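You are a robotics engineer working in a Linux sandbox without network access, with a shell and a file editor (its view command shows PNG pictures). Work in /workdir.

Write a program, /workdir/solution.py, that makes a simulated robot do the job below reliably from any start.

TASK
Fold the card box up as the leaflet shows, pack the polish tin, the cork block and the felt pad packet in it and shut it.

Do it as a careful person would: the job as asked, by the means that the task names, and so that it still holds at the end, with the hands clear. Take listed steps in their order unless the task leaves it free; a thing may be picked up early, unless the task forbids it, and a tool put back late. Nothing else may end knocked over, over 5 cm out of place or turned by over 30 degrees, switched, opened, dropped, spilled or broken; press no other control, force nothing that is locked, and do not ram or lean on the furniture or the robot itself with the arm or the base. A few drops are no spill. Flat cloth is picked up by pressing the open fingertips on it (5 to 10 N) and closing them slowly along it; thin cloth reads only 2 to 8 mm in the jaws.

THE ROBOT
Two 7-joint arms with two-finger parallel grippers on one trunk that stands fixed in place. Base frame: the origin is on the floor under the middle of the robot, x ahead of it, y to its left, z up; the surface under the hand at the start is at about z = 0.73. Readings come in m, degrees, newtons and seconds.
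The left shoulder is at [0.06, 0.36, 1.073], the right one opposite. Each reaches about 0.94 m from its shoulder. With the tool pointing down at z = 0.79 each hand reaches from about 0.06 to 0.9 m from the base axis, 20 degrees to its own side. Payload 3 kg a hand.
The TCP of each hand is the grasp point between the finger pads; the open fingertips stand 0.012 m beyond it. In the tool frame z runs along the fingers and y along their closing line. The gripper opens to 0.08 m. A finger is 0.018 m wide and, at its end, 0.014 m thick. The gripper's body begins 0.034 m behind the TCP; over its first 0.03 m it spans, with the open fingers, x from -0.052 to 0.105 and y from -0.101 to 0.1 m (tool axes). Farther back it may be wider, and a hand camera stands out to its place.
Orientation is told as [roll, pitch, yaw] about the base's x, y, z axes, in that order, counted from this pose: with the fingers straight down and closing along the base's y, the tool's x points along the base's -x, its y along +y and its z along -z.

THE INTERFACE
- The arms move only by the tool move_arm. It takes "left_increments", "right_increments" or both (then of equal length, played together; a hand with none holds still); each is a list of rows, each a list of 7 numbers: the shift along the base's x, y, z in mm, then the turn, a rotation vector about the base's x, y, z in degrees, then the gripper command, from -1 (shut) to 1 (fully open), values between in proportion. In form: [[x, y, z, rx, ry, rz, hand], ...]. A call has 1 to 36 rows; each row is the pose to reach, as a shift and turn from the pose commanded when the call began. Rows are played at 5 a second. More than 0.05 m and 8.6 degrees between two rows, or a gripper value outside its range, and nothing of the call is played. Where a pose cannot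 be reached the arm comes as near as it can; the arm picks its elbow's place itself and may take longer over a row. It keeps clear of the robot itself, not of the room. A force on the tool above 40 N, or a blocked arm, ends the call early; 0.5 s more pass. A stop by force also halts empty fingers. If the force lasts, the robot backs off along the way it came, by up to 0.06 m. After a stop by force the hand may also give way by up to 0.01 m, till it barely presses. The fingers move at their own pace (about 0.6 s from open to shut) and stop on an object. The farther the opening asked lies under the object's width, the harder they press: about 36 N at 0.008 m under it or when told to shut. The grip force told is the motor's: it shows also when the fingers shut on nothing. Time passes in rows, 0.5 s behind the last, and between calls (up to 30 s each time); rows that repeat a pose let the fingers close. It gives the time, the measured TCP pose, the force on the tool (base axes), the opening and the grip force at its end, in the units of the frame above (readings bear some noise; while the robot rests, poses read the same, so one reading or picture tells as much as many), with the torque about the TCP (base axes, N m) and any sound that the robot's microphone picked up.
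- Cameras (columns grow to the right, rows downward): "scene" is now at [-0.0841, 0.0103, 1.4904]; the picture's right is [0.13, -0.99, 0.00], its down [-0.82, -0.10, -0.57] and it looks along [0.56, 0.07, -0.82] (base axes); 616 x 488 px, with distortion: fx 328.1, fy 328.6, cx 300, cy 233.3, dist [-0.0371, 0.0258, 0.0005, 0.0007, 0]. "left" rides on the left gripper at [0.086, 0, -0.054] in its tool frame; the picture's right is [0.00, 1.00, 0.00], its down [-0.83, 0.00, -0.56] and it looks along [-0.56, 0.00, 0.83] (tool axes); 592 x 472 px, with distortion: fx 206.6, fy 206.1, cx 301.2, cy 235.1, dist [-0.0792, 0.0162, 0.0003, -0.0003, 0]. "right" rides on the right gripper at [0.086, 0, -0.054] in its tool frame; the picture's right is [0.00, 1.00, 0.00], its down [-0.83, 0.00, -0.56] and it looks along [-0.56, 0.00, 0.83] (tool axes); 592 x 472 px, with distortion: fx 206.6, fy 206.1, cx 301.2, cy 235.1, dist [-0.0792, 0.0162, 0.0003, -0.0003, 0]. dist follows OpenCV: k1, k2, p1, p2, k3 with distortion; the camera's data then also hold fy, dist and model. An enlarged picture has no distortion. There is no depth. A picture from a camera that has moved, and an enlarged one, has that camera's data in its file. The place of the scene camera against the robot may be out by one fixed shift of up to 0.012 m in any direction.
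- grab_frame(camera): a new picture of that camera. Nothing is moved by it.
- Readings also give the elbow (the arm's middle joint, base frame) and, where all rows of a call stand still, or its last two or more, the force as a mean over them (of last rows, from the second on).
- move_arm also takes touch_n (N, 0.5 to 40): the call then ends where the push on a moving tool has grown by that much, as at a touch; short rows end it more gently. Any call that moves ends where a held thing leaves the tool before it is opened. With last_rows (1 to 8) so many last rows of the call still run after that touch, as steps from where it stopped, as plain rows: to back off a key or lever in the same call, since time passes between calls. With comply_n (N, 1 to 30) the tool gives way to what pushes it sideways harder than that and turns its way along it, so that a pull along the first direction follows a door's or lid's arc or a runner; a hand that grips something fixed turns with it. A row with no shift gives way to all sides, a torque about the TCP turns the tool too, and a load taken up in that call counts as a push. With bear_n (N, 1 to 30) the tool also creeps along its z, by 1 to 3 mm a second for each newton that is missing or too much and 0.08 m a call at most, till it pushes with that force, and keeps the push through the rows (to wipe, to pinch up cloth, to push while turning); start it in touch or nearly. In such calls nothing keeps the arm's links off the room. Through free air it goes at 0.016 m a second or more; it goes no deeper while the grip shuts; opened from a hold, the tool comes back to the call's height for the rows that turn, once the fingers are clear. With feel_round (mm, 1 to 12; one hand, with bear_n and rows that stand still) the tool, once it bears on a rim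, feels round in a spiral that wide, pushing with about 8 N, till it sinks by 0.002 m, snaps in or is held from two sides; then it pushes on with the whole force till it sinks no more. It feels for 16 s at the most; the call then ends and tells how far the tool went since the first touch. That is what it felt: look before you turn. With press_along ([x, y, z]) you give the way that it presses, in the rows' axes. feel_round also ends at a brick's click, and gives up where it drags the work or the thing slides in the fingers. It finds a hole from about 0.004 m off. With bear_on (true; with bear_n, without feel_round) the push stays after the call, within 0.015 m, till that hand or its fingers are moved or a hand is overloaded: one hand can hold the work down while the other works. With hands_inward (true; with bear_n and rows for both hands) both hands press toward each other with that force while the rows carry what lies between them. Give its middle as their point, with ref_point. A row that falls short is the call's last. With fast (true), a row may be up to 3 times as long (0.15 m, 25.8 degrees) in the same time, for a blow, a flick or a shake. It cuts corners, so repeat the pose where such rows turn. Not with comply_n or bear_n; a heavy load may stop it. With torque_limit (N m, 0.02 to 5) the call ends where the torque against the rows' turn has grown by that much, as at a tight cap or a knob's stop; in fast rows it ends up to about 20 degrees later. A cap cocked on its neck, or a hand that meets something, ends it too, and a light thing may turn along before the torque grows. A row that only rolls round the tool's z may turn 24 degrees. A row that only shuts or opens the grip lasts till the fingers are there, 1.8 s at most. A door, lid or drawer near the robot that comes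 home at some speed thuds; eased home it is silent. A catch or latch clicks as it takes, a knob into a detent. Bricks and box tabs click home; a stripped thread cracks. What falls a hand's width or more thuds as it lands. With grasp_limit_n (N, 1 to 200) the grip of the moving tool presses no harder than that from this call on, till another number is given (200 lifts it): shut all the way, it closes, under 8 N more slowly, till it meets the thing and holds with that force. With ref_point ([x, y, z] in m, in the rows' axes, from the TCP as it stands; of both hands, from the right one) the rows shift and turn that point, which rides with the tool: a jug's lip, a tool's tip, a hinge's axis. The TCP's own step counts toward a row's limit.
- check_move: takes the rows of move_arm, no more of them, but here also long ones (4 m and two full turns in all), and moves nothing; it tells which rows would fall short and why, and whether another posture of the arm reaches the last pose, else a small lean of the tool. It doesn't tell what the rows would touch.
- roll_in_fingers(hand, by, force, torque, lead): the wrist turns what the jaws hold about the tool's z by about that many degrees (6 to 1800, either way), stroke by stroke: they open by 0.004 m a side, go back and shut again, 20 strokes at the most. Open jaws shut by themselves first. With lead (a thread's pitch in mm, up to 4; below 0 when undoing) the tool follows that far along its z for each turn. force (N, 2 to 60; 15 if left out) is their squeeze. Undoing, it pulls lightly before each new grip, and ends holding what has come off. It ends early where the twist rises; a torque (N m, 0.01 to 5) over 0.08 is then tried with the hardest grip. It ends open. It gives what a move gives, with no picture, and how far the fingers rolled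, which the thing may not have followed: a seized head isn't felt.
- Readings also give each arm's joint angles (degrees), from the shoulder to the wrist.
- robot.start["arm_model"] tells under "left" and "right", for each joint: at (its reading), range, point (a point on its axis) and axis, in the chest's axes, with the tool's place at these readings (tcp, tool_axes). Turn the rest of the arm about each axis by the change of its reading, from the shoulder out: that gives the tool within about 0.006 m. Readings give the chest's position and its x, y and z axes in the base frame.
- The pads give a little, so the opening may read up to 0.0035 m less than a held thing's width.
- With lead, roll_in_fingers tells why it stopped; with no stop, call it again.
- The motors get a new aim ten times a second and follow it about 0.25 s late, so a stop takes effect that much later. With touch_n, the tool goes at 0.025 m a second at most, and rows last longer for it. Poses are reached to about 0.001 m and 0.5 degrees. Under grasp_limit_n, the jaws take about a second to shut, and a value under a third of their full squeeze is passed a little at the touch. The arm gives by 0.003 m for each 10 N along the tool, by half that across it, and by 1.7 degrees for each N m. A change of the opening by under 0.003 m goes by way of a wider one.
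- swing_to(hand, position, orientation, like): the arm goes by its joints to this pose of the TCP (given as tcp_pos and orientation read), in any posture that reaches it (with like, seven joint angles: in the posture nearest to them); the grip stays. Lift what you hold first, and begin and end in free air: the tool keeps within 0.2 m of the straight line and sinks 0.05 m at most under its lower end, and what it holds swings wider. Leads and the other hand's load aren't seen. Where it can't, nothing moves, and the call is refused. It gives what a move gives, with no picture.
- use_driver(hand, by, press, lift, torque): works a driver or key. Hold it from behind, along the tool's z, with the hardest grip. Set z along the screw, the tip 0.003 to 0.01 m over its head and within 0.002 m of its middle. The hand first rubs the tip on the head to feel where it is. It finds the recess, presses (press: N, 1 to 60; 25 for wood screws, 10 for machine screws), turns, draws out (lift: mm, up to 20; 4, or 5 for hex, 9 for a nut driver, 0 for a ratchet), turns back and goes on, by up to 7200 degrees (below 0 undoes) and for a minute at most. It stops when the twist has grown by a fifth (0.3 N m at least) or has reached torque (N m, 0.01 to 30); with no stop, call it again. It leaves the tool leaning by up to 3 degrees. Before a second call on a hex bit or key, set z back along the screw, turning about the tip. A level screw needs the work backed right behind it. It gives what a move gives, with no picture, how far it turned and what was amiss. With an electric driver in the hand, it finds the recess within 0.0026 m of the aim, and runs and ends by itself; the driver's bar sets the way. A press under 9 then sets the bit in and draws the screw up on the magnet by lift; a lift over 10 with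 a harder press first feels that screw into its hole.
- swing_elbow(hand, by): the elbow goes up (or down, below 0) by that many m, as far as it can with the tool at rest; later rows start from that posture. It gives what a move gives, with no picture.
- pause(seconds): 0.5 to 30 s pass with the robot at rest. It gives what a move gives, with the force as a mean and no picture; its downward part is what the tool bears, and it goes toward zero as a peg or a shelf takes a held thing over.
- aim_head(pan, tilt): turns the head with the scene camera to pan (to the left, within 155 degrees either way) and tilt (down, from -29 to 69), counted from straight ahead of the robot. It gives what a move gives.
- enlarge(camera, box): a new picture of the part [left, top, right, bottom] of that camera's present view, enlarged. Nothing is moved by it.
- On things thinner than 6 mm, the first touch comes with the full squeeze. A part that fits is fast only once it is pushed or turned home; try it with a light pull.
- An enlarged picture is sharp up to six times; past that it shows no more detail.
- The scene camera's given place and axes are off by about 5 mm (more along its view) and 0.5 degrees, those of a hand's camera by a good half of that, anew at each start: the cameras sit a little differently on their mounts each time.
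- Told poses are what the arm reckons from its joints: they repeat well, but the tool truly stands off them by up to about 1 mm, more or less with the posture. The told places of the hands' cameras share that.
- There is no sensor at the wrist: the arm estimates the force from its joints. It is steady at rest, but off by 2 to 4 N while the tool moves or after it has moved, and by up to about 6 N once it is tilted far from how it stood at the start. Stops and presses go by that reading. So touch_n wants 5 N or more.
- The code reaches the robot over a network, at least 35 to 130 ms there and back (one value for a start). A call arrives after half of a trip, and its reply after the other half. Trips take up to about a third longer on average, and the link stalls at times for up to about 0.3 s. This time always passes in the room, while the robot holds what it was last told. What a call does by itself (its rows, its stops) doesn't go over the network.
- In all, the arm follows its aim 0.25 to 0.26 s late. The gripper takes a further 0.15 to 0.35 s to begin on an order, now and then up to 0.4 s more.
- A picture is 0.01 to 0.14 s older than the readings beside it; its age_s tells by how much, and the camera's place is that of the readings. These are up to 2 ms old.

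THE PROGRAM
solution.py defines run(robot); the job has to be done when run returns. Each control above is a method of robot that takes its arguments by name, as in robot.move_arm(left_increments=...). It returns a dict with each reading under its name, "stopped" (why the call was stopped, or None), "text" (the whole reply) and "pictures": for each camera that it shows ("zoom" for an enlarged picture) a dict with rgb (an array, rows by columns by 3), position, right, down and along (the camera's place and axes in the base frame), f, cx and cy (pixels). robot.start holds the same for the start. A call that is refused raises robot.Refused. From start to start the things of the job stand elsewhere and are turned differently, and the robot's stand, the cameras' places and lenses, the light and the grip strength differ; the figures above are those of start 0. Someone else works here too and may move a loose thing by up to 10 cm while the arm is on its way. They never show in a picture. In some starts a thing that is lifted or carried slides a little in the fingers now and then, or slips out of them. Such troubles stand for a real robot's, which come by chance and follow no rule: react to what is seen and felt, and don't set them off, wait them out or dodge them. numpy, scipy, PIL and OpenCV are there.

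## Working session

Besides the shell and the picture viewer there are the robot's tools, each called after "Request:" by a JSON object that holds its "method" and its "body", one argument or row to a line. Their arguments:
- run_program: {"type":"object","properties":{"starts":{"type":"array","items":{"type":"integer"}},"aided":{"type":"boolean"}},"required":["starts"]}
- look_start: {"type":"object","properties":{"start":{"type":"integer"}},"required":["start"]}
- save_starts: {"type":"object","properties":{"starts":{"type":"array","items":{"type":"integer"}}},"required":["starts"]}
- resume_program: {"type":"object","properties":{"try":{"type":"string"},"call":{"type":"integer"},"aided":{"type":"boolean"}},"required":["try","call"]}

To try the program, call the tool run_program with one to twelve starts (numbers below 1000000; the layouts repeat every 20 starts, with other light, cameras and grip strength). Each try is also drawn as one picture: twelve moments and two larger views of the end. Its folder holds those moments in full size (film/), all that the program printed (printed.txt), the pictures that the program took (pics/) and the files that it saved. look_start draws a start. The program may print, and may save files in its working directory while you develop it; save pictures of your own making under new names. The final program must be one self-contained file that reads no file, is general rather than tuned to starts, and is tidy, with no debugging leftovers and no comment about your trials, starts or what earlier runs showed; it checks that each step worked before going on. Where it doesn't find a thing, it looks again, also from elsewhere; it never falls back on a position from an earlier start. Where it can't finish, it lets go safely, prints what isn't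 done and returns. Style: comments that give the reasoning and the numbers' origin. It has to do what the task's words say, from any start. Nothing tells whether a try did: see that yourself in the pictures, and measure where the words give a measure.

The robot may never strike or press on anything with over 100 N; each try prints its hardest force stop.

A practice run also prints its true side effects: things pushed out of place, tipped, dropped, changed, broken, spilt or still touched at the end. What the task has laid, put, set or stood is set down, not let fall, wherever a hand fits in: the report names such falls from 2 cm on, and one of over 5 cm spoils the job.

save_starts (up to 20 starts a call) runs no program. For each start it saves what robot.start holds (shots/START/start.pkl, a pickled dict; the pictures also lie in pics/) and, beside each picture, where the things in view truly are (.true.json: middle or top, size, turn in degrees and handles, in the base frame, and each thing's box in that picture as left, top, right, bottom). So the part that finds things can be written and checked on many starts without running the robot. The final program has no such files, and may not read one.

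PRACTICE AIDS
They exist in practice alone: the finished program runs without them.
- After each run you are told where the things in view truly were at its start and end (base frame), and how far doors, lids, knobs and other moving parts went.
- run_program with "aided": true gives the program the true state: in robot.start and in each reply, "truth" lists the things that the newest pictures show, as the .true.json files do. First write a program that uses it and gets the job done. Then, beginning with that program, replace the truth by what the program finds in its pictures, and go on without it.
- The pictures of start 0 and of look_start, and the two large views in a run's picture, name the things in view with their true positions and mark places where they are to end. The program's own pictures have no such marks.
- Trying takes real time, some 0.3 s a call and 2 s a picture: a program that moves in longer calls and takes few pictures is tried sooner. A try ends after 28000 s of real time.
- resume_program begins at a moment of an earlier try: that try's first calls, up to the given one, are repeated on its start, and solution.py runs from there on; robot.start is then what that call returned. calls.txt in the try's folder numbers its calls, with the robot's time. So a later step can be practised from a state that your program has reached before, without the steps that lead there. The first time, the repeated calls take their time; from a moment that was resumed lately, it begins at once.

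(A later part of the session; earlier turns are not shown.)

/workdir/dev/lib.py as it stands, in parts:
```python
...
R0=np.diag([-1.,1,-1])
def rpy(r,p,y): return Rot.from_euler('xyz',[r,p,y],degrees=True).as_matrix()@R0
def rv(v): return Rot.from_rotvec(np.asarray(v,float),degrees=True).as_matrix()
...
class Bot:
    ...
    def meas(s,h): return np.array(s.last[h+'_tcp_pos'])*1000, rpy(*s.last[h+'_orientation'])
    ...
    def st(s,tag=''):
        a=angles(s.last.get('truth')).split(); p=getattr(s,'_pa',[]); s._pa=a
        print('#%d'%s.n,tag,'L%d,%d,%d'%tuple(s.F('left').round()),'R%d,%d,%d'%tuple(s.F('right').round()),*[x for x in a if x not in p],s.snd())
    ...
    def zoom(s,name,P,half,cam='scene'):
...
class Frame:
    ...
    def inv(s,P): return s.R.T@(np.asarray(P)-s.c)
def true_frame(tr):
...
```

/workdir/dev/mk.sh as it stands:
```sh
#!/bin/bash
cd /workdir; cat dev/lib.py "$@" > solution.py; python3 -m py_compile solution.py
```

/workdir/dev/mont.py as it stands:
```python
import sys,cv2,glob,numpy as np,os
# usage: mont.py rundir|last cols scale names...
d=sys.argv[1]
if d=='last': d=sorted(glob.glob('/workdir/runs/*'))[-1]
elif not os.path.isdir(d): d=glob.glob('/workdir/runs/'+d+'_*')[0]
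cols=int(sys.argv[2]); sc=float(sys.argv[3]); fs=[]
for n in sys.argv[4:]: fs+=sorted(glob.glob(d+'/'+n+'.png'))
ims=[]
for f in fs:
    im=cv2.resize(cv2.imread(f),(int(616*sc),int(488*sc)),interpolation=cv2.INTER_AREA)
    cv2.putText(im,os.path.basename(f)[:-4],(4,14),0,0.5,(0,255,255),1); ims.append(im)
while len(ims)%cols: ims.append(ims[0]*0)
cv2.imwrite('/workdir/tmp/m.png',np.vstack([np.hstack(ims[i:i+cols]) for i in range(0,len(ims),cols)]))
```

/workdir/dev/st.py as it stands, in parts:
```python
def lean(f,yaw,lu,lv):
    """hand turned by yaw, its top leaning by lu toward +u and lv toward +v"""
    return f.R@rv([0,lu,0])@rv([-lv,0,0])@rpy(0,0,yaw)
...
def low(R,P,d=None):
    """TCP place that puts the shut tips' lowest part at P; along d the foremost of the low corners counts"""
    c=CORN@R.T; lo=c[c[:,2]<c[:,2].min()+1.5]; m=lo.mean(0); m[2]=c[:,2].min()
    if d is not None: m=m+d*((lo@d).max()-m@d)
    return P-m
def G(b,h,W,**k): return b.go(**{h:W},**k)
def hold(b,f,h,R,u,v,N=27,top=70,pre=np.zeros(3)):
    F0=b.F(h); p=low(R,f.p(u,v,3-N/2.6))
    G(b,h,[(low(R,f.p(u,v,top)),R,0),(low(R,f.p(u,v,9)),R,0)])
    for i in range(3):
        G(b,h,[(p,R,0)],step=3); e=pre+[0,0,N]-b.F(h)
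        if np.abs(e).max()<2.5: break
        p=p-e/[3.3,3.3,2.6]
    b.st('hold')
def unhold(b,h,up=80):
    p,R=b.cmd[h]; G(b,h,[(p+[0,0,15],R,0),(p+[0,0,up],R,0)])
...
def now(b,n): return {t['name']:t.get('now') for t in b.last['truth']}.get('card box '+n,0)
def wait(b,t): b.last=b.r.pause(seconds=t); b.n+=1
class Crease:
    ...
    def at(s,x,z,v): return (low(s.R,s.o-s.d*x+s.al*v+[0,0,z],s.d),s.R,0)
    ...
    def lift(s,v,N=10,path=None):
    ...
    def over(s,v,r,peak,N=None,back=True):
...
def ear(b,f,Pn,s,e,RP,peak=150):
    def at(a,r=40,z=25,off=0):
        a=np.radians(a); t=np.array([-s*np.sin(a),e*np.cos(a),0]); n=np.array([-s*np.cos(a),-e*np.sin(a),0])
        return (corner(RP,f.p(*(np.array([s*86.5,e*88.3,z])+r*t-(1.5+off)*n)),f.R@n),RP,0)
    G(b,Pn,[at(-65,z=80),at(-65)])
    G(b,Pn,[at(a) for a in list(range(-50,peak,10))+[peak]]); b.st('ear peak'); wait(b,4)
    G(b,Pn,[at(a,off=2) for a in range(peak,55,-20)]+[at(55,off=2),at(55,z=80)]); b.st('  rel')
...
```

Request:
{"method": "resume_program", "body": {
  "try": "020_start18",
  "call": 86,
  "aided": true
}}

```text
start 18: the program ran to its end; ended at 192 s after 15 calls; force stops 0; side effects: none; picture: runs/022_start18/film.png
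truly, at the start (base frame, m): card box middle [0.617, -0.029, 0.731], turned 1.0 degrees; polish tin middle [0.541, -0.353, 0.74], turned 129.0 degrees; card box inside top [0.617, -0.027, 0.733], turned 1.0 degrees; cork block middle [0.659, -0.32, 0.739], turned 30.0 degrees; felt pad packet middle [0.55, 0.424, 0.74], turned 58.0 degrees; card box lid middle [0.612, 0.198, 0.731], turned to 0.0 degrees (shut 90.0, open 0.0); card box right lid wing middle [0.713, 0.203, 0.731], turned to 0.0 degrees (shut 90.0, open 0.0); card box left lid wing middle [0.511, 0.199, 0.731], turned to 0.0 degrees (shut 90.0, open 0.0); card box back wall middle [0.615, 0.087, 0.731], turned to -0.0 degrees (shut 90.0, open 0.0); card box lid flap middle [0.61, 0.303, 0.731], turned to 0.0 degrees (shut 90.0, open 0.0); card box right back ear middle [0.725, 0.089, 0.731], turned to 0.0 degrees (shut 90.0, open 0.0); card box left back ear middle [0.504, 0.084, 0.731], turned to 0.0 degrees (shut 90.0, open 0.0); card box inner wall middle [0.621, -0.199, 0.731], turned to 0.0 degrees (shut 90.0, open 0.0); leaflet middle [0.875, 0.05, 0.863], turned -80.0 degrees; card box wall top middle [0.62, -0.172, 0.731], turned to -0.0 degrees (shut 90.0, open 0.0); card box front wall middle [0.62, -0.144, 0.731], turned to -0.0 degrees (shut 90.0, open 0.0)
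truly, at the end (base frame, m): card box middle [0.522, 0.003, 0.732], turned 2.0 degrees; polish tin middle [0.541, -0.353, 0.74], turned 129.0 degrees; card box inside top [0.522, 0.004, 0.733], turned 2.0 degrees; cork block middle [0.659, -0.32, 0.739], turned 30.0 degrees; card box right back ear middle [0.617, 0.118, 0.756], turned to -26.9 degrees (shut 90.0, open 0.0); card box back wall middle [0.518, 0.118, 0.732], turned to -0.0 degrees (shut 90.0, open 0.0); card box lid middle [0.514, 0.229, 0.731], turned to 0.0 degrees (shut 90.0, open 0.0); card box right lid wing middle [0.615, 0.236, 0.732], turned to 0.1 degrees (shut 90.0, open 0.0); card box wall top middle [0.525, -0.086, 0.78], turned to 87.5 degrees (shut 90.0, open 0.0); card box front wall middle [0.526, -0.089, 0.756], turned to 89.4 degrees (shut 90.0, open 0.0); card box inner wall middle [0.525, -0.082, 0.756], turned to 91.7 degrees (shut 90.0, open 0.0); card box left back ear middle [0.414, 0.107, 0.756], turned to -43.1 degrees (shut 90.0, open 0.0); card box left lid wing middle [0.414, 0.228, 0.732], turned to 0.0 degrees (shut 90.0, open 0.0); card box right side middle [0.609, 0.006, 0.756], turned to 90.2 degrees (shut 90.0, open 0.0); card box lid flap middle [0.51, 0.335, 0.732], turned to 0.0 degrees (shut 90.0, open 0.0); card box left side middle [0.436, 0.0, 0.756], turned to 90.4 degrees (shut 90.0, open 0.0)
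truly, parts that move: card box lid turns from 90 (shut) to 0 (open) degrees: 0 at the start, 0 to 0.1 on the way, 0 at the end; card box right lid wing turns from 90 (shut) to 0 (open) degrees: 0 at the start, 0 to 0.1 on the way, 0.1 at the end; card box left lid wing turns from 90 (shut) to 0 (open) degrees: 0 at the start, 0 to 0 on the way, 0 at the end; card box back wall turns from 90 (shut) to 0 (open) degrees: -0 at the start, -0.4 to -0 on the way, -0 at the end; card box lid flap turns from 90 (shut) to 0 (open) degrees: 0 at the start, 0 to 0 on the way, 0 at the end; card box right back ear turns from 90 (shut) to 0 (open) degrees: 0 at the start, -26.9 to 0 on the way, -26.9 at the end; card box left back ear turns from 90 (shut) to 0 (open) degrees: 0 at the start, -43.3 to 0 on the way, -43.1 at the end; card box inner wall turns from 90 (shut) to 0 (open) degrees: 0 at the start, 0 to 104.7 on the way, 91.7 at the end
#1 down w=43.2 gf=3 L1,2,2 R1,-2,6 box 522,0,731 y2 t0 Rs=90 Ls=90 Lfe=90 Rbe=-27 Lbe=-43 fw=90 wt=98 iw=38 
#2 g30 w=31.0 gf=4 L0,2,1 R1,0,6 521,5,731 wt=97 iw=59 
#3 g26 w=27.8 gf=10 L1,2,1 R2,-2,10 523,3,731 Lfe=92 fw=91 wt=80 iw=84 
#4 shut w=14.0 gf=35 L1,2,0 R0,0,12 523,6,731 Lfe=90 fw=90 wt=76 iw=105 
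clock: 173.2
left_tcp_pos: [0.5566, 0.1721, 0.8631]
left_orientation: [-16.1, 0.6, 1.6]
left_ft_force: [1.3, 1.7, 0.5]
left_mean force: [1.1, 1.7, 0.55]
left_torque: [-0.11, 0.11, -0.06]
left_grip_width: 0.0
left_grasp_force: 27.9
left_joint angles: [8.8, 16.3, 10.2, 133.5, 27.2, 28.0, -3.6]
left_elbow: [0.223, 0.3199, 1.353]
right_tcp_pos: [0.4969, -0.0825, 0.7516]
right_orientation: [-17.0, -0.3, 2.2]
right_ft_force: [0.2, -0.5, 11.8]
right_mean force: [0.36, -0.33, 12.02]
right_torque: [0.8, -0.08, -0.01]
right_grip_width: 0.014
right_grasp_force: 34.7
right_joint angles: [59.0, 36.0, -22.3, 124.6, -1.5, 31.8, 38.7]
right_elbow: [0.2141, -0.1639, 1.284]
right joints allow a turn about the tool's z of: [120.0, -280.0]
chest position: [-0.0002, -0.0, 1.0731]
chest axes: [[1.0, 0.0, 0.0002], [0.0, 1.0, 0.0], [-0.0002, 0.0, 1.0]]
#5 shut w=14.0 gf=34 L1,2,0 R0,0,11 
#6 shut w=14.0 gf=34 L1,2,0 R0,0,12 iw=104 
#7 shut w=13.8 gf=34 L1,2,1 R0,-1,14 
#8 shut w=13.8 gf=35 L1,2,1 R2,1,10 wt=77 
#9 upright w=9.0 gf=32 L1,2,1 R-2,1,10 522,3,732 iw=103 
#10 open w=24.0 gf=0 L1,2,1 R1,-1,1 522,2,732 wt=78 iw=101 
#13 press w=0.0 gf=27 L1,2,1 R-7,-2,23 522,2,731 wt=87 iw=92 heard: click, click
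#15 up w=0.0 gf=27 L2,1,0 R1,0,2 522,3,732 fw=89 wt=88
```

```bash
cd /workdir
cat > dev/bk.py <<'E'
def back_ears(b):
    f=true_frame(b.last['truth']); print(f.c,f.yaw)
    R=lean(f,0,0,-12); h='right'
    G(b,h,[(low(R,f.p(0,-99,80)),R,0),(low(R,f.p(0,-99,54)),R,0)]); G(b,h,[(low(R,f.p(0,-99,40)),R,0)],step=3); b.st('hold')
    RP=lean(f,-90,0,18); G(b,'left',[(f.p(80,170,130),RP,0)])
    for s in (1,-1): ear(b,f,'left',s,1,RP)
    G(b,'left',[(f.p(0,200,150),RP,0)])
    unhold(b,h); G(b,h,[(f.p(-100,-330,250),R0,0)])
def tray(f,a,dz=0,g=0):
    Q=f.R@rv([-a,0,0])@f.R.T; o=f.p(0,91.6,1.5)
    return (o+Q@(f.p(0,-88.2,34)-o)+[0,0,dz],Q@lean(f,0,0,0),g)
def rear(b):
    f=true_frame(b.last['truth']); h='left'; b.f=f
    p,R,_=tray(f,0)
    G(b,h,[(p+[0,0,90],R,40),(p,R,40)]); G(b,h,[(p,R,0)]*6); b.st('grip %.1f'%(b.last[h+'_grip_width']*1000))
    G(b,h,[tray(f,a,-1) for a in range(5,46,5)]); b.st('45')
    G(b,h,[tray(f,a,-1) for a in range(50,91,5)]); b.st('90'); wait(b,4); print(b.last['left_joint angles'])
    G(b,h,[tray(f,a,0) for a in range(85,49,-5)]); b.st('50')
    p,R,_=tray(f,50); G(b,h,[(p,R,50)]*6); G(b,h,[(p-R[:,2]*60,R,50)]); b.st('rel')
    G(b,h,[(f.p(0,300,200),lean(f,-90,0,20),0)])
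def wings(b,f,pw=150,pf=160):
    H,h='right','left'; RH=lean(f,90,0,-10)
    G(b,H,[(f.p(0,-100,300),RH,0)]); G(b,h,[(f.p(130,330,150),lean(f,-90,0,22),0)]); G(b,H,[(f.p(0,170,270),RH,0)])
    for s in (1,-1):
        c=Crease(b,h,lean(f,-90,0,22),f.p(s*82,255,0),f.R@[-s,0,0],f.R@[0,1,0],40)
        G(b,h,[c.at(50,90,20)])
        hold(b,f,H,RH,0,172,top=20,pre=c.d*4)
        c.lift(0); G(b,h,[c.at(48,20,0),c.at(48,4,0)]); c.over(0,30,pw)
        G(b,h,[c.at(25,90,30)])
    c=Crease(b,h,lean(f,-90,0,0),f.p(0,312.5,0),f.R@[0,-1,0],f.R@[1,0,0],39.5)
    G(b,h,[c.at(50,90,0)]); hold(b,f,H,RH,0,160,top=20,pre=c.d*3)
    c.lift(0); G(b,h,[c.at(48,20,0),c.at(48,4,0)]); c.over(0,28,pf)
    unhold(b,H,270); G(b,H,[(f.p(-100,-330,280),RH,0)]); b.st('done')
def run(robot):
    b=Bot(robot); b.g={'left':-1,'right':-1}
    back_ears(b); rear(b); wings(b,b.f); b.zoom('z1',b.f.p(0,150,40),260)
E
dev/mk.sh dev/st.py dev/bk.py; python3 dev/dry.py 18 | tail; tail -1 runs/022_start18/calls.txt
```

```text
[617. -29. 730.] 1.2811616946420656
[11.5, 7.2, 5.9, 114.9, -0.9, 57.9, 17.7]
time 134.4
101 191.5 s move_arm
```

Request:
{"method": "resume_program", "body": {
  "try": "022_start18",
  "call": 101,
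  "aided": true
}}

```text
start 18: the program ran to its end; ended at 358 s after 83 calls; force stops 0; side effects: none; picture: runs/023_start18/film.png
truly, at the start (base frame, m): card box middle [0.617, -0.029, 0.731], turned 1.0 degrees; polish tin middle [0.541, -0.353, 0.74], turned 129.0 degrees; card box inside top [0.617, -0.027, 0.733], turned 1.0 degrees; cork block middle [0.659, -0.32, 0.739], turned 30.0 degrees; felt pad packet middle [0.55, 0.424, 0.74], turned 58.0 degrees; card box lid middle [0.612, 0.198, 0.731], turned to 0.0 degrees (shut 90.0, open 0.0); card box right lid wing middle [0.713, 0.203, 0.731], turned to 0.0 degrees (shut 90.0, open 0.0); card box left lid wing middle [0.511, 0.199, 0.731], turned to 0.0 degrees (shut 90.0, open 0.0); card box back wall middle [0.615, 0.087, 0.731], turned to -0.0 degrees (shut 90.0, open 0.0); card box lid flap middle [0.61, 0.303, 0.731], turned to 0.0 degrees (shut 90.0, open 0.0); card box right back ear middle [0.725, 0.089, 0.731], turned to 0.0 degrees (shut 90.0, open 0.0); card box left back ear middle [0.504, 0.084, 0.731], turned to 0.0 degrees (shut 90.0, open 0.0); card box inner wall middle [0.621, -0.199, 0.731], turned to 0.0 degrees (shut 90.0, open 0.0); leaflet middle [0.875, 0.05, 0.863], turned -80.0 degrees; card box wall top middle [0.62, -0.172, 0.731], turned to -0.0 degrees (shut 90.0, open 0.0); card box front wall middle [0.62, -0.144, 0.731], turned to -0.0 degrees (shut 90.0, open 0.0)
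truly, at the end (base frame, m): card box middle [0.518, 0.012, 0.731], turned 2.0 degrees; polish tin middle [0.541, -0.353, 0.74], turned 129.0 degrees; card box inside top [0.518, 0.013, 0.733], turned 2.0 degrees; cork block middle [0.659, -0.32, 0.739], turned 30.0 degrees; card box lid flap middle [0.505, 0.334, 0.799], turned to 0.0 degrees (shut 90.0, open 0.0); card box lid middle [0.509, 0.232, 0.769], turned to -0.9 degrees (shut 90.0, open 0.0); card box right lid wing middle [0.593, 0.234, 0.788], turned to 83.8 degrees (shut 90.0, open 0.0); card box left lid wing middle [0.425, 0.227, 0.788], turned to 83.3 degrees (shut 90.0, open 0.0); card box back wall middle [0.513, 0.126, 0.739], turned to 16.9 degrees (shut 90.0, open 0.0); card box right back ear middle [0.574, 0.105, 0.755], turned to 84.8 degrees (shut 90.0, open 0.0); card box left back ear middle [0.455, 0.099, 0.755], turned to 86.1 degrees (shut 90.0, open 0.0); card box right side middle [0.604, 0.015, 0.756], turned to 90.0 degrees (shut 90.0, open 0.0); card box left side middle [0.432, 0.008, 0.756], turned to 90.3 degrees (shut 90.0, open 0.0); card box wall top middle [0.521, -0.077, 0.78], turned to 87.6 degrees (shut 90.0, open 0.0); card box front wall middle [0.522, -0.08, 0.756], turned to 89.4 degrees (shut 90.0, open 0.0); card box inner wall middle [0.521, -0.073, 0.756], turned to 91.5 degrees (shut 90.0, open 0.0)
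truly, parts that move: card box lid turns from 90 (shut) to 0 (open) degrees: 0 at the start, -1.8 to 6.8 on the way, -0.9 at the end; card box right lid wing turns from 90 (shut) to 0 (open) degrees: 0 at the start, 0 to 145.9 on the way, 83.8 at the end; card box left lid wing turns from 90 (shut) to 0 (open) degrees: 0 at the start, 0 to 144.9 on the way, 83.3 at the end; card box back wall turns from 90 (shut) to 0 (open) degrees: -0 at the start, -0.4 to 61.1 on the way, 16.9 at the end; card box lid flap turns from 90 (shut) to 0 (open) degrees: 0 at the start, -0.1 to 0.2 on the way, 0 at the end; card box right back ear turns from 90 (shut) to 0 (open) degrees: 0 at the start, -26.9 to 148.2 on the way, 84.8 at the end; card box left back ear turns from 90 (shut) to 0 (open) degrees: 0 at the start, -43.3 to 150 on the way, 86.1 at the end; card box inner wall turns from 90 (shut) to 0 (open) degrees: 0 at the start, 0 to 104.7 on the way, 91.5 at the end
[522.   3. 730.] 2.019207151048363
#2 hold L2,1,0 R-6,-1,22 box 522,3,731 y2 t0 Rs=90 Ls=90 Lfe=90 Rbe=-27 Lbe=-43 fw=90 wt=88 iw=92 
#5 ear peak L-1,1,1 R-4,-2,22 523,3,732 Rbe=148 iw=91 
#7   rel L0,1,1 R-3,-2,21 Rbe=85 
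#9 ear peak L0,1,1 R-2,-1,20 Lbe=150 
#11   rel L-1,1,1 R-1,0,19 Lbe=87 
#16 grip 9.2 L0,2,2 R0,-2,2 523,2,732 Lbe=86 wt=89 iw=92 
#17 45 L0,1,3 R0,-2,3 521,33,798 t42 Rbe=86 bw=35 lid=7 
STOP stopped in row 7 (left hand): the arm was blocked; the commanded pose is now the measured one
#18 90 L0,0,2 R2,-2,4 514,54,821 y1 t67 Rbe=88 Lbe=88 bw=60 lid=6 
[-56.5, 68.8, 77.6, 140.8, 23.2, 7.2, -21.8]
STOP stopped in row 2 (left hand): the arm was blocked (forearm on something outside); the commanded pose is now the measured one
#20 50 L0,0,2 R2,-2,3 wt=88 bw=61 
#22 rel L1,0,1 R3,0,2 520,22,731 y2 t0 Rbe=85 Lbe=86 fw=89 bw=21 lid=-1 
STOP stopped in row 3 (left hand): the arm was blocked; the commanded pose is now the measured one
#31 hold L0,0,2 R-4,-2,25 520,26,759 t17 bw=17 
#34 edge -2.4 F 8.8 pen 2.6 z 1.9 L9,0,2 R-5,-1,25 521,26,759 Rw=2 
#35 lift L9,2,1 R-4,0,24 522,27,759 Rw=30 
#37 rel L1,1,2 R-4,0,24 Rw=11 
#38 top L4,2,-2 R-3,0,23 Rw=51 
#40 peak L0,1,7 R-4,-1,24 Rw=145 
#41 held L0,1,6 R-4,-1,24 Rw=146 
#42 rel L2,0,1 R-4,-1,24 Rw=84 
#48 hold L0,0,2 R3,1,24 523,23,753 y3 t14 bw=14 
#51 edge -0.3 F 13.7 pen 4.7 z 0.6 L-14,5,4 R4,0,24 523,23,754 
#52 lift L-12,5,1 R7,-1,23 522,22,754 y2 Lw=28 
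#54 rel L1,1,2 R7,-1,23 Lw=10 
#55 top L-4,-1,-1 R7,-1,23 Lw=48 
#57 peak L2,0,7 R6,-1,23 Lw=144 
#58 held L2,0,7 R6,-1,23 Lw=145 
#59 rel L-1,1,2 R5,-4,25 Lw=83 
#65 hold L-1,0,2 R-2,-3,25 519,16,754 
#71 edge -11.7 F 4.6 pen 3.6 z 3.0 L0,5,5 R-2,-4,24 
#72 lift L-1,1,1 R-2,-3,24 
#74 rel L-3,0,7 R-2,-3,24 
#75 top L1,0,1 R-2,-3,24 
#77 peak L1,0,0 R-2,-4,26 
#78 held L0,0,0 R-1,-3,24 
#79 rel L0,0,1 R-1,-3,24 
#81 done L0,0,0 R2,0,3 518,12,731 t0 Lfe=90 bw=17 lid=-1
```

```bash
cd /workdir; python3 dev/mont.py last 3 0.8 'film/0[1-7]*' 'film/09*' z1
```

```text
(no output)
```

View /workdir/tmp/m.png

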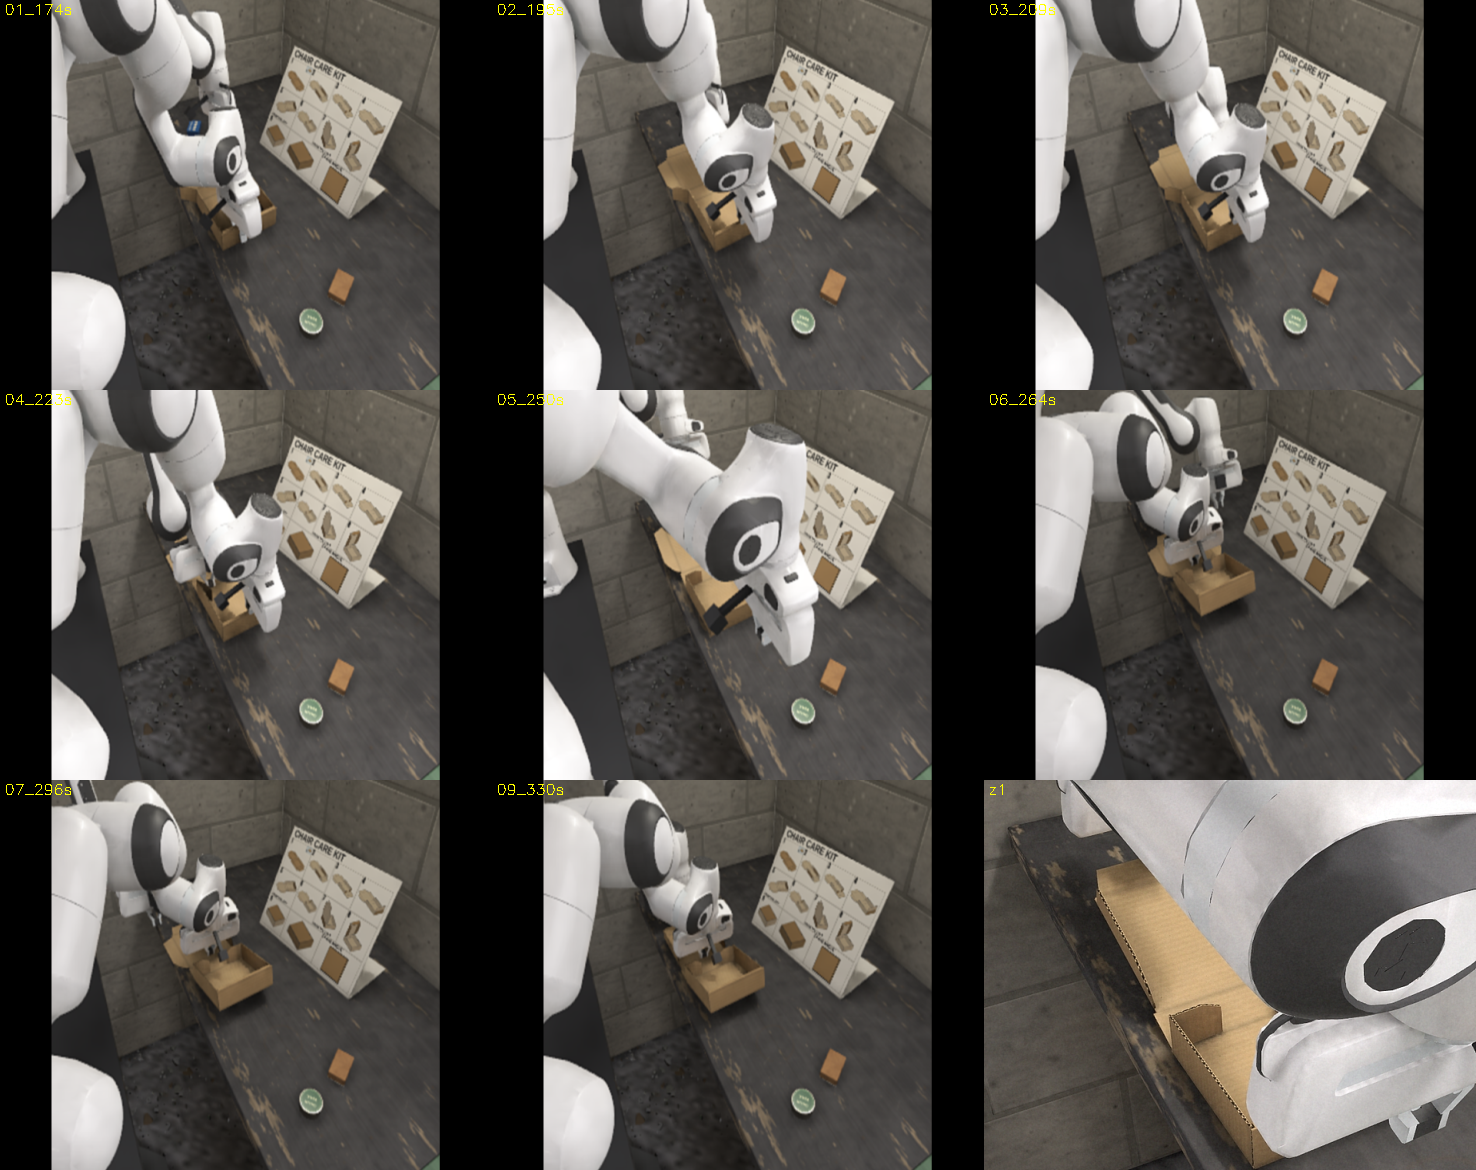

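```bash
cd /workdir
python3 - <<'E'
import pickle,numpy as np
np.set_printoptions(precision=3,suppress=True,linewidth=200)
st=pickle.load(open('shots/18/start.pkl','rb'))
m=st['arm_model']
print(m.keys())
for h in ('left','right'):
    print(h,{k:(v if k!='joints' else None) for k,v in m[h].items()})
    for j in m[h]['joints']: print(j)
E
```

```text
dict_keys(['left', 'right'])
left {'at': [11.45, 7.24, 5.88, 114.87, -0.86, 57.95, 17.73], 'range': [[-164.0, 164.0], [-99.0, 99.0], [-164.0, 164.0], [6.0, 174.0], [-164.0, 164.0], [-33.0, 179.0], [-209.0, 119.0]], 'point': [[0.06, 0.36, 0.0], [0.06, 0.36, 0.0], [0.099, 0.3521, 0.3135], [0.1771, 0.3276, 0.3031], [0.5291, 0.2163, 0.1692], [0.5291, 0.2163, 0.1692], [0.6129, 0.1895, 0.0621]], 'axis': [[0.0, 0.0, -1.0], [0.1985, 0.9801, 0.0], [-0.1235, 0.025, -0.992], [0.2971, 0.9548, -0.0129], [-0.8071, 0.2583, 0.531], [0.3047, 0.9524, -0.0002], [0.0004, 0.0001, 1.0]], 'slides': [False, False, False, False, False, False, False], 'tcp': [0.6129, 0.1895, -0.0379], 'tool_axes': [[-1.0, 0.0003, 0.0004], [0.0003, 1.0, -0.0001], [-0.0004, -0.0001, -1.0]]}Traceback (most recent call last):
  File "<stdin>", line 8, in <module>
KeyError: 'joints'
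```

```bash
cd /workdir; cat > dev/kin.py <<'E'
import pickle,numpy as np,sys
sys.path.insert(0,'/workdir/dev')
from lib import *
st=pickle.load(open('/workdir/shots/18/start.pkl','rb'))
class Arm:
    def __init__(s,h):
        m=st['arm_model'][h]; s.at=np.array(m['at']); s.P=np.array(m['point'])*1000+[0,0,1073]; s.A=np.array(m['axis']); s.tcp=np.array(m['tcp'])*1000+[0,0,1073]; s.R=np.array(m['tool_axes']).T; s.rng=np.array(m['range'])
    def fk(s,q):
        R=np.eye(3); t=np.zeros(3); Ps=[];As=[]
        for i in range(7):
            p=R@s.P[i]+t; a=R@s.A[i]; Q=rv(a*(q[i]-s.at[i])); Ps.append(p); As.append(a)
            R=Q@R; t=Q@(t-p)+p
        return R@s.tcp+t,R@s.R,np.array(Ps),np.array(As)
    def step(s,q,p,R,n=30,bias=None,k=0):
        q=q.copy()
        for i in range(n):
            t,Q,P,A=s.fk(q); e=np.r_[(p-t)/1000,Rot.from_matrix(R@Q.T).as_rotvec()]
            J=np.vstack([np.cross(A,t-P).T/1000,A.T]); Ji=J.T@np.linalg.inv(J@J.T+1e-5*np.eye(6))
            dq=Ji@e
            if bias is not None: dq+=k*(np.eye(7)-Ji@J)@bias(q)
            q=np.clip(q+np.degrees(dq)*min(1,.3/max(1e-9,abs(dq).max())),s.rng[:,0],s.rng[:,1])
            if abs(dq).max()<1e-4: break
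        t,Q,P,A=s.fk(q); return q,np.linalg.norm(t-p),P
if __name__=='__main__':
    f=Frame((523,2),2); a=Arm('left')
    def tray(f,a):
        Q=f.R@rv([-a,0,0])@f.R.T; o=f.p(0,91.6,1.5); return o+Q@(f.p(0,-88.2,34)-o),Q@lean(f,0,0,0)
    def lean(f,yaw,lu,lv): return f.R@rv([0,lu,0])@rv([-lv,0,0])@rpy(0,0,yaw)
    for name,bias,k in (('minnorm',None,0),('q3->0',lambda q:np.radians(np.array([0,0,-q[2],0,0,0,0])),.3)):
      for cx in (400,523,580):
        f=Frame((cx,2),2); q=a.at.copy(); print(name,cx)
        for an in range(0,91,5):
            q,e,P=a.step(q,*tray(f,an),bias=bias,k=k)
            if an in(0,45,65,90): print(an,q.round(),round(e),'elbow',P[3].round(),'wrist',P[4].round())
E
python3 dev/kin.py
```

```text
minnorm 400
0 [ 39.  35.  12. 122. -17.  25.  66.] 0 elbow [ 241.  192. 1286.] wrist [364.  -7. 971.]
45 [-35.  43.  67. 152. -12. -12.  33.] 0 elbow [ 300.  434. 1282.] wrist [320. 167. 995.]
65 [-60.  68.  69. 160. -27. -10.  20.] 0 elbow [ 280.  583. 1165.] wrist [309. 244. 968.]
90 [-94.  99.  56. 161. -30.  17.  -5.] 1 elbow [110. 669. 978.] wrist [301. 331. 919.]
minnorm 523
0 [ 34.  44.  10. 103. -13.  34.  54.] 0 elbow [ 282.  193. 1244.] wrist [471. -17. 971.]
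45 [-31.  47.  64. 133.   9.   4.  10.] 0 elbow [ 317.  428. 1262.] wrist [ 431.  143. 1018.]
65 [-55.  70.  75. 141.   4.   5.  -4.] 0 elbow [ 299.  563. 1163.] wrist [ 427.  229. 1002.]
90 [-77.  95.  71. 141.   1.  22. -20.] 0 elbow [ 208.  646. 1018.] wrist [429. 330. 942.]
minnorm 580
0 [ 32.  50.   9.  91. -11.  40.  49.] 0 elbow [ 301.  192. 1215.] wrist [523. -22. 971.]
45 [-26.  47.  59. 123.  15.  11.   4.] 0 elbow [ 326.  410. 1256.] wrist [ 487.  137. 1024.]
65 [-50.  67.  73. 130.  15.  12. -12.] 0 elbow [ 314.  537. 1175.] wrist [ 486.  224. 1012.]
90 [-69.  90.  74. 130.  13.  28. -27.] 0 elbow [ 249.  625. 1048.] wrist [490. 330. 951.]
q3->0 400
0 [ 50.  34.   2. 122.  -3.  24.  56.] 0 elbow [ 215.  170. 1289.] wrist [352. -15. 971.]
45 [ 44.   9.  -0. 142. 103.  30. -48.] 0 elbow [ 155.  267. 1371.] wrist [ 338.   87. 1075.]
65 [ 29.   4.  -0. 152. 107.  55. -64.] 0 elbow [ 150.  311. 1383.] wrist [ 355.  200. 1068.]
90 [  5.  14.  -0. 155.  97.  89. -79.] 0 elbow [ 218.  346. 1359.] wrist [372. 332. 998.]
q3->0 523
0 [ 43.  43.   1. 103.  -1.  33.  47.] 0 elbow [ 262.  171. 1246.] wrist [463. -24. 971.]
45 [ 34.  21.   0. 125.  85.  35. -38.] 0 elbow [ 217.  254. 1339.] wrist [ 450.   95. 1067.]
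65 [ 21.  17.  -0. 133.  96.  57. -56.] 0 elbow [ 219.  298. 1351.] wrist [ 467.  202. 1062.]
90 [  4.  25.  -0. 134.  95.  88. -69.] 0 elbow [ 268.  346. 1324.] wrist [481. 332. 994.]
q3->0 580
0 [40. 49.  1. 92. -1. 39. 43.] 0 elbow [ 285.  172. 1217.] wrist [517. -28. 971.]
45 [ 30.  27.   0. 116.  78.  38. -33.] 0 elbow [ 246.  250. 1318.] wrist [ 503.   99. 1062.]
65 [ 19.  23.  -0. 123.  92.  58. -52.] 0 elbow [ 250.  295. 1330.] wrist [ 519.  203. 1058.]
90 [  3.  31.  -0. 124.  95.  88. -65.] 0 elbow [ 292.  346. 1302.] wrist [531. 332. 991.]
```

```bash
cd /workdir
python3 - <<'E'
s=open('dev/bk.py').read()
s=s.replace("""    G(b,h,[tray(f,a,-1) for a in range(5,46,5)]); b.st('45')
    G(b,h,[tray(f,a,-1) for a in range(50,91,5)]); b.st('90'); wait(b,4); print(b.last['left_joint angles'])
""","""    for A in ((5,10,15,20),(25,30,35,40),(45,50,55,60)):
        G(b,h,[tray(f,a,-1) for a in A]); elbow(b,h); b.st(A[-1])
    G(b,h,[tray(f,a,-1) for a in (65,70,75,80,85,90,93)]); b.st('90'); wait(b,4); print(b.last['left_joint angles'])
""")
s=s.replace("def rear(b):","""def elbow(b,h):
    q=b.last[h+'_joint angles']; t=b.last['clock']
    b.last=b.r.swing_elbow(hand=h,by=0.2); b.n+=1; print('  elbow',np.round(q),np.round(b.last[h+'_joint angles']),'%.1fs'%(b.last['clock']-t),b.last['stopped'],b.meas(h)[0]-b.cmd[h][0])
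def lid_frame(b):
    T={t['name']:t for t in b.last['truth']}; l=T['card box lid']; y=np.degrees(np.arctan2(l['axis'][1],l['axis'][0]))
    return Frame(np.array(l['pivot'])*1000-rv([0,0,y])@[0,139.6,0],y)
def lay(b):
    f=lid_frame(b); h='left'; a0=now(b,'back wall')+now(b,'lid'); print(a0)
    p,R,_=tray(f,a0)
    G(b,h,[(f.p(0,250,260),lean(f,0,0,30),60)]); elbow(b,h)
    G(b,h,[(p-R[:,2]*70,R,60),(p,R,60)]); G(b,h,[(p,R,0)]*6); b.st('grip %.1f'%(b.last[h+'_grip_width']*1000))
    G(b,h,[tray(f,a,0) for a in np.linspace(a0,0,10)]); b.st('down')
    p,R,_=tray(f,0); G(b,h,[(p,R,40)]*6); G(b,h,[(p+[0,0,80],R,40),(p+[0,0,250],R,40),(f.p(0,330,300),R,40)]); b.st('rel'); elbow(b,h)
def rear(b):""")
s=s.replace("    G(b,h,[(f.p(0,300,200),lean(f,-90,0,20),0)])\n","    G(b,h,[(f.p(0,300,200),lean(f,-90,0,20),0)]); elbow(b,h)\n")
s=s.replace("    c=Crease(b,h,lean(f,-90,0,0)","    f=lid_frame(b); c=Crease(b,h,lean(f,-90,0,0)").replace("        c=Crease(b,h,lean(f,-90,0,22)","        f=lid_frame(b); c=Crease(b,h,lean(f,-90,0,22)")
s=s.replace("    unhold(b,H,270)","    G(b,h,[c.at(50,120,0)]); unhold(b,H,270)")
s=s.replace("back_ears(b); rear(b); wings(b,b.f); b.zoom('z1',b.f.p(0,150,40),260)","rear(b); wings(b,b.f,pw=156,pf=170); lay(b)")
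open('dev/bk.py','w').write(s)
E
dev/mk.sh dev/st.py dev/bk.py; sed -n 114,117p runs/023_start18/calls.txt
```

```text
114 228.1 s move_arm
115 231.4 s move_arm
116 235.3 s move_arm
117 237.5 s move_arm
```

Request:
{"method": "resume_program", "body": {
  "try": "023_start18",
  "call": 115,
  "aided": true
}}

```text
start 18: the program crashed; ended at 312 s after 41 calls; force stops 0; side effects: care box lid is still touched; picture: runs/024_start18/film.png
truly, at the start (base frame, m): card box middle [0.617, -0.029, 0.731], turned 1.0 degrees; polish tin middle [0.541, -0.353, 0.74], turned 129.0 degrees; card box inside top [0.617, -0.027, 0.733], turned 1.0 degrees; cork block middle [0.659, -0.32, 0.739], turned 30.0 degrees; felt pad packet middle [0.55, 0.424, 0.74], turned 58.0 degrees; card box lid middle [0.612, 0.198, 0.731], turned to 0.0 degrees (shut 90.0, open 0.0); card box right lid wing middle [0.713, 0.203, 0.731], turned to 0.0 degrees (shut 90.0, open 0.0); card box left lid wing middle [0.511, 0.199, 0.731], turned to 0.0 degrees (shut 90.0, open 0.0); card box back wall middle [0.615, 0.087, 0.731], turned to -0.0 degrees (shut 90.0, open 0.0); card box lid flap middle [0.61, 0.303, 0.731], turned to 0.0 degrees (shut 90.0, open 0.0); card box right back ear middle [0.725, 0.089, 0.731], turned to 0.0 degrees (shut 90.0, open 0.0); card box left back ear middle [0.504, 0.084, 0.731], turned to 0.0 degrees (shut 90.0, open 0.0); card box inner wall middle [0.621, -0.199, 0.731], turned to 0.0 degrees (shut 90.0, open 0.0); leaflet middle [0.875, 0.05, 0.863], turned -80.0 degrees; card box wall top middle [0.62, -0.172, 0.731], turned to -0.0 degrees (shut 90.0, open 0.0); card box front wall middle [0.62, -0.144, 0.731], turned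 to -0.0 degrees (shut 90.0, open 0.0)
truly, at the end (base frame, m): card box middle [0.515, -0.027, 0.774], turned -1.0 degrees; polish tin middle [0.541, -0.353, 0.74], turned 129.0 degrees; card box inside top [0.515, -0.025, 0.774], turned -1.0 degrees; cork block middle [0.659, -0.32, 0.739], turned 30.0 degrees; felt pad packet middle [0.55, 0.424, 0.74], turned 58.0 degrees; card box lid middle [0.519, 0.189, 0.731], turned to 0.1 degrees (shut 90.0, open 0.0); card box back wall middle [0.517, 0.078, 0.731], turned to 27.4 degrees (shut 90.0, open 0.0); card box left lid wing middle [0.418, 0.193, 0.732], turned to 0.4 degrees (shut 90.0, open 0.0); card box left back ear middle [0.457, 0.064, 0.753], turned to 85.9 degrees (shut 90.0, open 0.0); card box right back ear middle [0.576, 0.063, 0.753], turned to 84.7 degrees (shut 90.0, open 0.0); card box right lid wing middle [0.619, 0.19, 0.732], turned to 0.2 degrees (shut 90.0, open 0.0); card box lid flap middle [0.52, 0.294, 0.732], turned to 0.3 degrees (shut 90.0, open 0.0); card box left side middle [0.429, -0.015, 0.795], turned to 90.3 degrees (shut 90.0, open 0.0); card box right side middle [0.602, -0.017, 0.795], turned to 90.1 degrees (shut 90.0, open 0.0); card box inner wall middle [0.514, -0.091, 0.835], turned to 92.3 degrees (shut 90.0, open 0.0); card box wall top middle [0.515, -0.084, 0.857], turned to 86.9 degrees (shut 90.0, open 0.0)
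truly, parts that move: card box lid turns from 90 (shut) to 0 (open) degrees: 0 at the start, -1.7 to 7.3 on the way, 0.1 at the end; card box right lid wing turns from 90 (shut) to 0 (open) degrees: 0 at the start, 0 to 3.2 on the way, 0.2 at the end; card box left lid wing turns from 90 (shut) to 0 (open) degrees: 0 at the start, 0 to 0.4 on the way, 0.4 at the end; card box back wall turns from 90 (shut) to 0 (open) degrees: -0 at the start, -0.2 to 90.6 on the way, 27.4 at the end; card box lid flap turns from 90 (shut) to 0 (open) degrees: 0 at the start, 0 to 0.3 on the way, 0.3 at the end; card box right back ear turns from 90 (shut) to 0 (open) degrees: 0 at the start, -26.9 to 148.2 on the way, 84.7 at the end; card box left back ear turns from 90 (shut) to 0 (open) degrees: 0 at the start, -43.1 to 150 on the way, 85.9 at the end; card box inner wall turns from 90 (shut) to 0 (open) degrees: 0 at the start, 0 to 92.9 on the way, 92.3 at the end
7.  29.] [ 34.  32.   8. 117.  30.  20.  14.] 1.2s None [-0.  0. -0.]
#4 20 L0,1,2 R0,-2,2 523,10,765 t18 wt=89 bw=11 lid=6 
  elbow [  2.  27.  37. 125.  64.  17. -24.] [ 15.  24.  23. 124.  71.  23. -28.] 1.4s None [-0.1  0.2  0.1]
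#6 40 L0,0,3 R2,-2,4 522,28,792 t37 bw=31 
  elbow [  0.  19.  26. 131.  91.  44. -53.] [  0.  19.  26. 131.  91.  44. -53.] 0.9s None [0.1 0.5 1. ]
#8 60 L1,1,3 R2,-2,4 521,53,812 t57 Rbe=87 Lbe=88 bw=53 lid=4 
#9 90 L1,1,8 R2,-1,2 519,101,823 t91 Rbe=90 Lbe=90 wt=88 bw=91 
[-17.5, 28.4, 19.8, 133.7, 89.9, 83.2, -71.0]
#11 50 L0,1,2 R2,-1,1 522,35,801 t50 Rbe=87 Lbe=87 iw=93 bw=50 
#13 rel L0,-1,2 R2,0,2 523,2,731 t0 Rbe=86 Lbe=86 fw=89 wt=87 iw=92 bw=36 
  elbow [  -8.   -2.   11.  145.   33.   40. -111.] [  -8.   -2.   11.  145.   33.   40. -111.] 0.8s None [ 0.3 -0.   0. ]
#23 hold L0,1,2 R-6,-3,27 512,-19,776 y-2 t29 Rbe=85 bw=29 
#26 edge 2.1 F 17.1 pen 7.1 z 3.1 L17,3,1 R-8,-4,28 513,-19,776 y-1 Rw=3 
#27 lift L1,0,1 R-7,-3,27 514,-19,776 
#29 rel L0,0,1 R-7,-3,27 
#30 top L1,0,2 R-8,-1,27 515,-19,776 
#32 peak L1,1,3 R-7,-2,27 
#33 held L1,0,3 R-7,-2,27 
#34 rel L0,2,2 R-7,-3,27 
#40 hold L0,1,2 R4,2,24 515,-27,774 t27 bw=27 
['left hand out of reach, approached as far as the arm can: row 3 (row 3: the arm would meet the other arm; short by 0.009 m and 0.0 degrees)'] [134.3, -25.0, -116.3, 163.7, 43.6, -1.1, -119.6] [51.9, 49.1, -4.2, 97.9, 22.5, 26.6, -62.1]
Traceback (most recent call last):
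  File "solution.py", line 250, in run
    rear(b); wings(b,b.f,pw=156,pf=170); lay(b)
             ~~~~~^^^^^^^^^^^^^^^^^^^^^
  File "solution.py", line 242, in wings
    c.lift(0); G(b,h,[c.at(48,20,0),c.at(48,4,0)]); c.over(0,30,pw)
    ~~~~~~^^^
  File "solution.py", line 157, in lift
    G(b,h,[s.at(L+8,60,v),s.at(L+8,8,v)]); G(b,h,[s.at(L+8,Z,v),s.at(L+4,Z,v)],step=3); x=L-5
    ~^^^^^^^^^^^^^^^^^^^^^^^^^^^^^^^^^^^^
  File "solution.py", line 123, in G
    def G(b,h,W,**k): return b.go(**{h:W},**k)
                             ~~~~^^^^^^^^^^^^^
  File "solution.py", line 70, in go
    if ex: print(ex,s.last['left_joint angles'],s.last['right_joint angles']); raise RuntimeError('short')
                                                                               ^^^^^^^^^^^^^^^^^^^^^^^^^^^
RuntimeError: short
```

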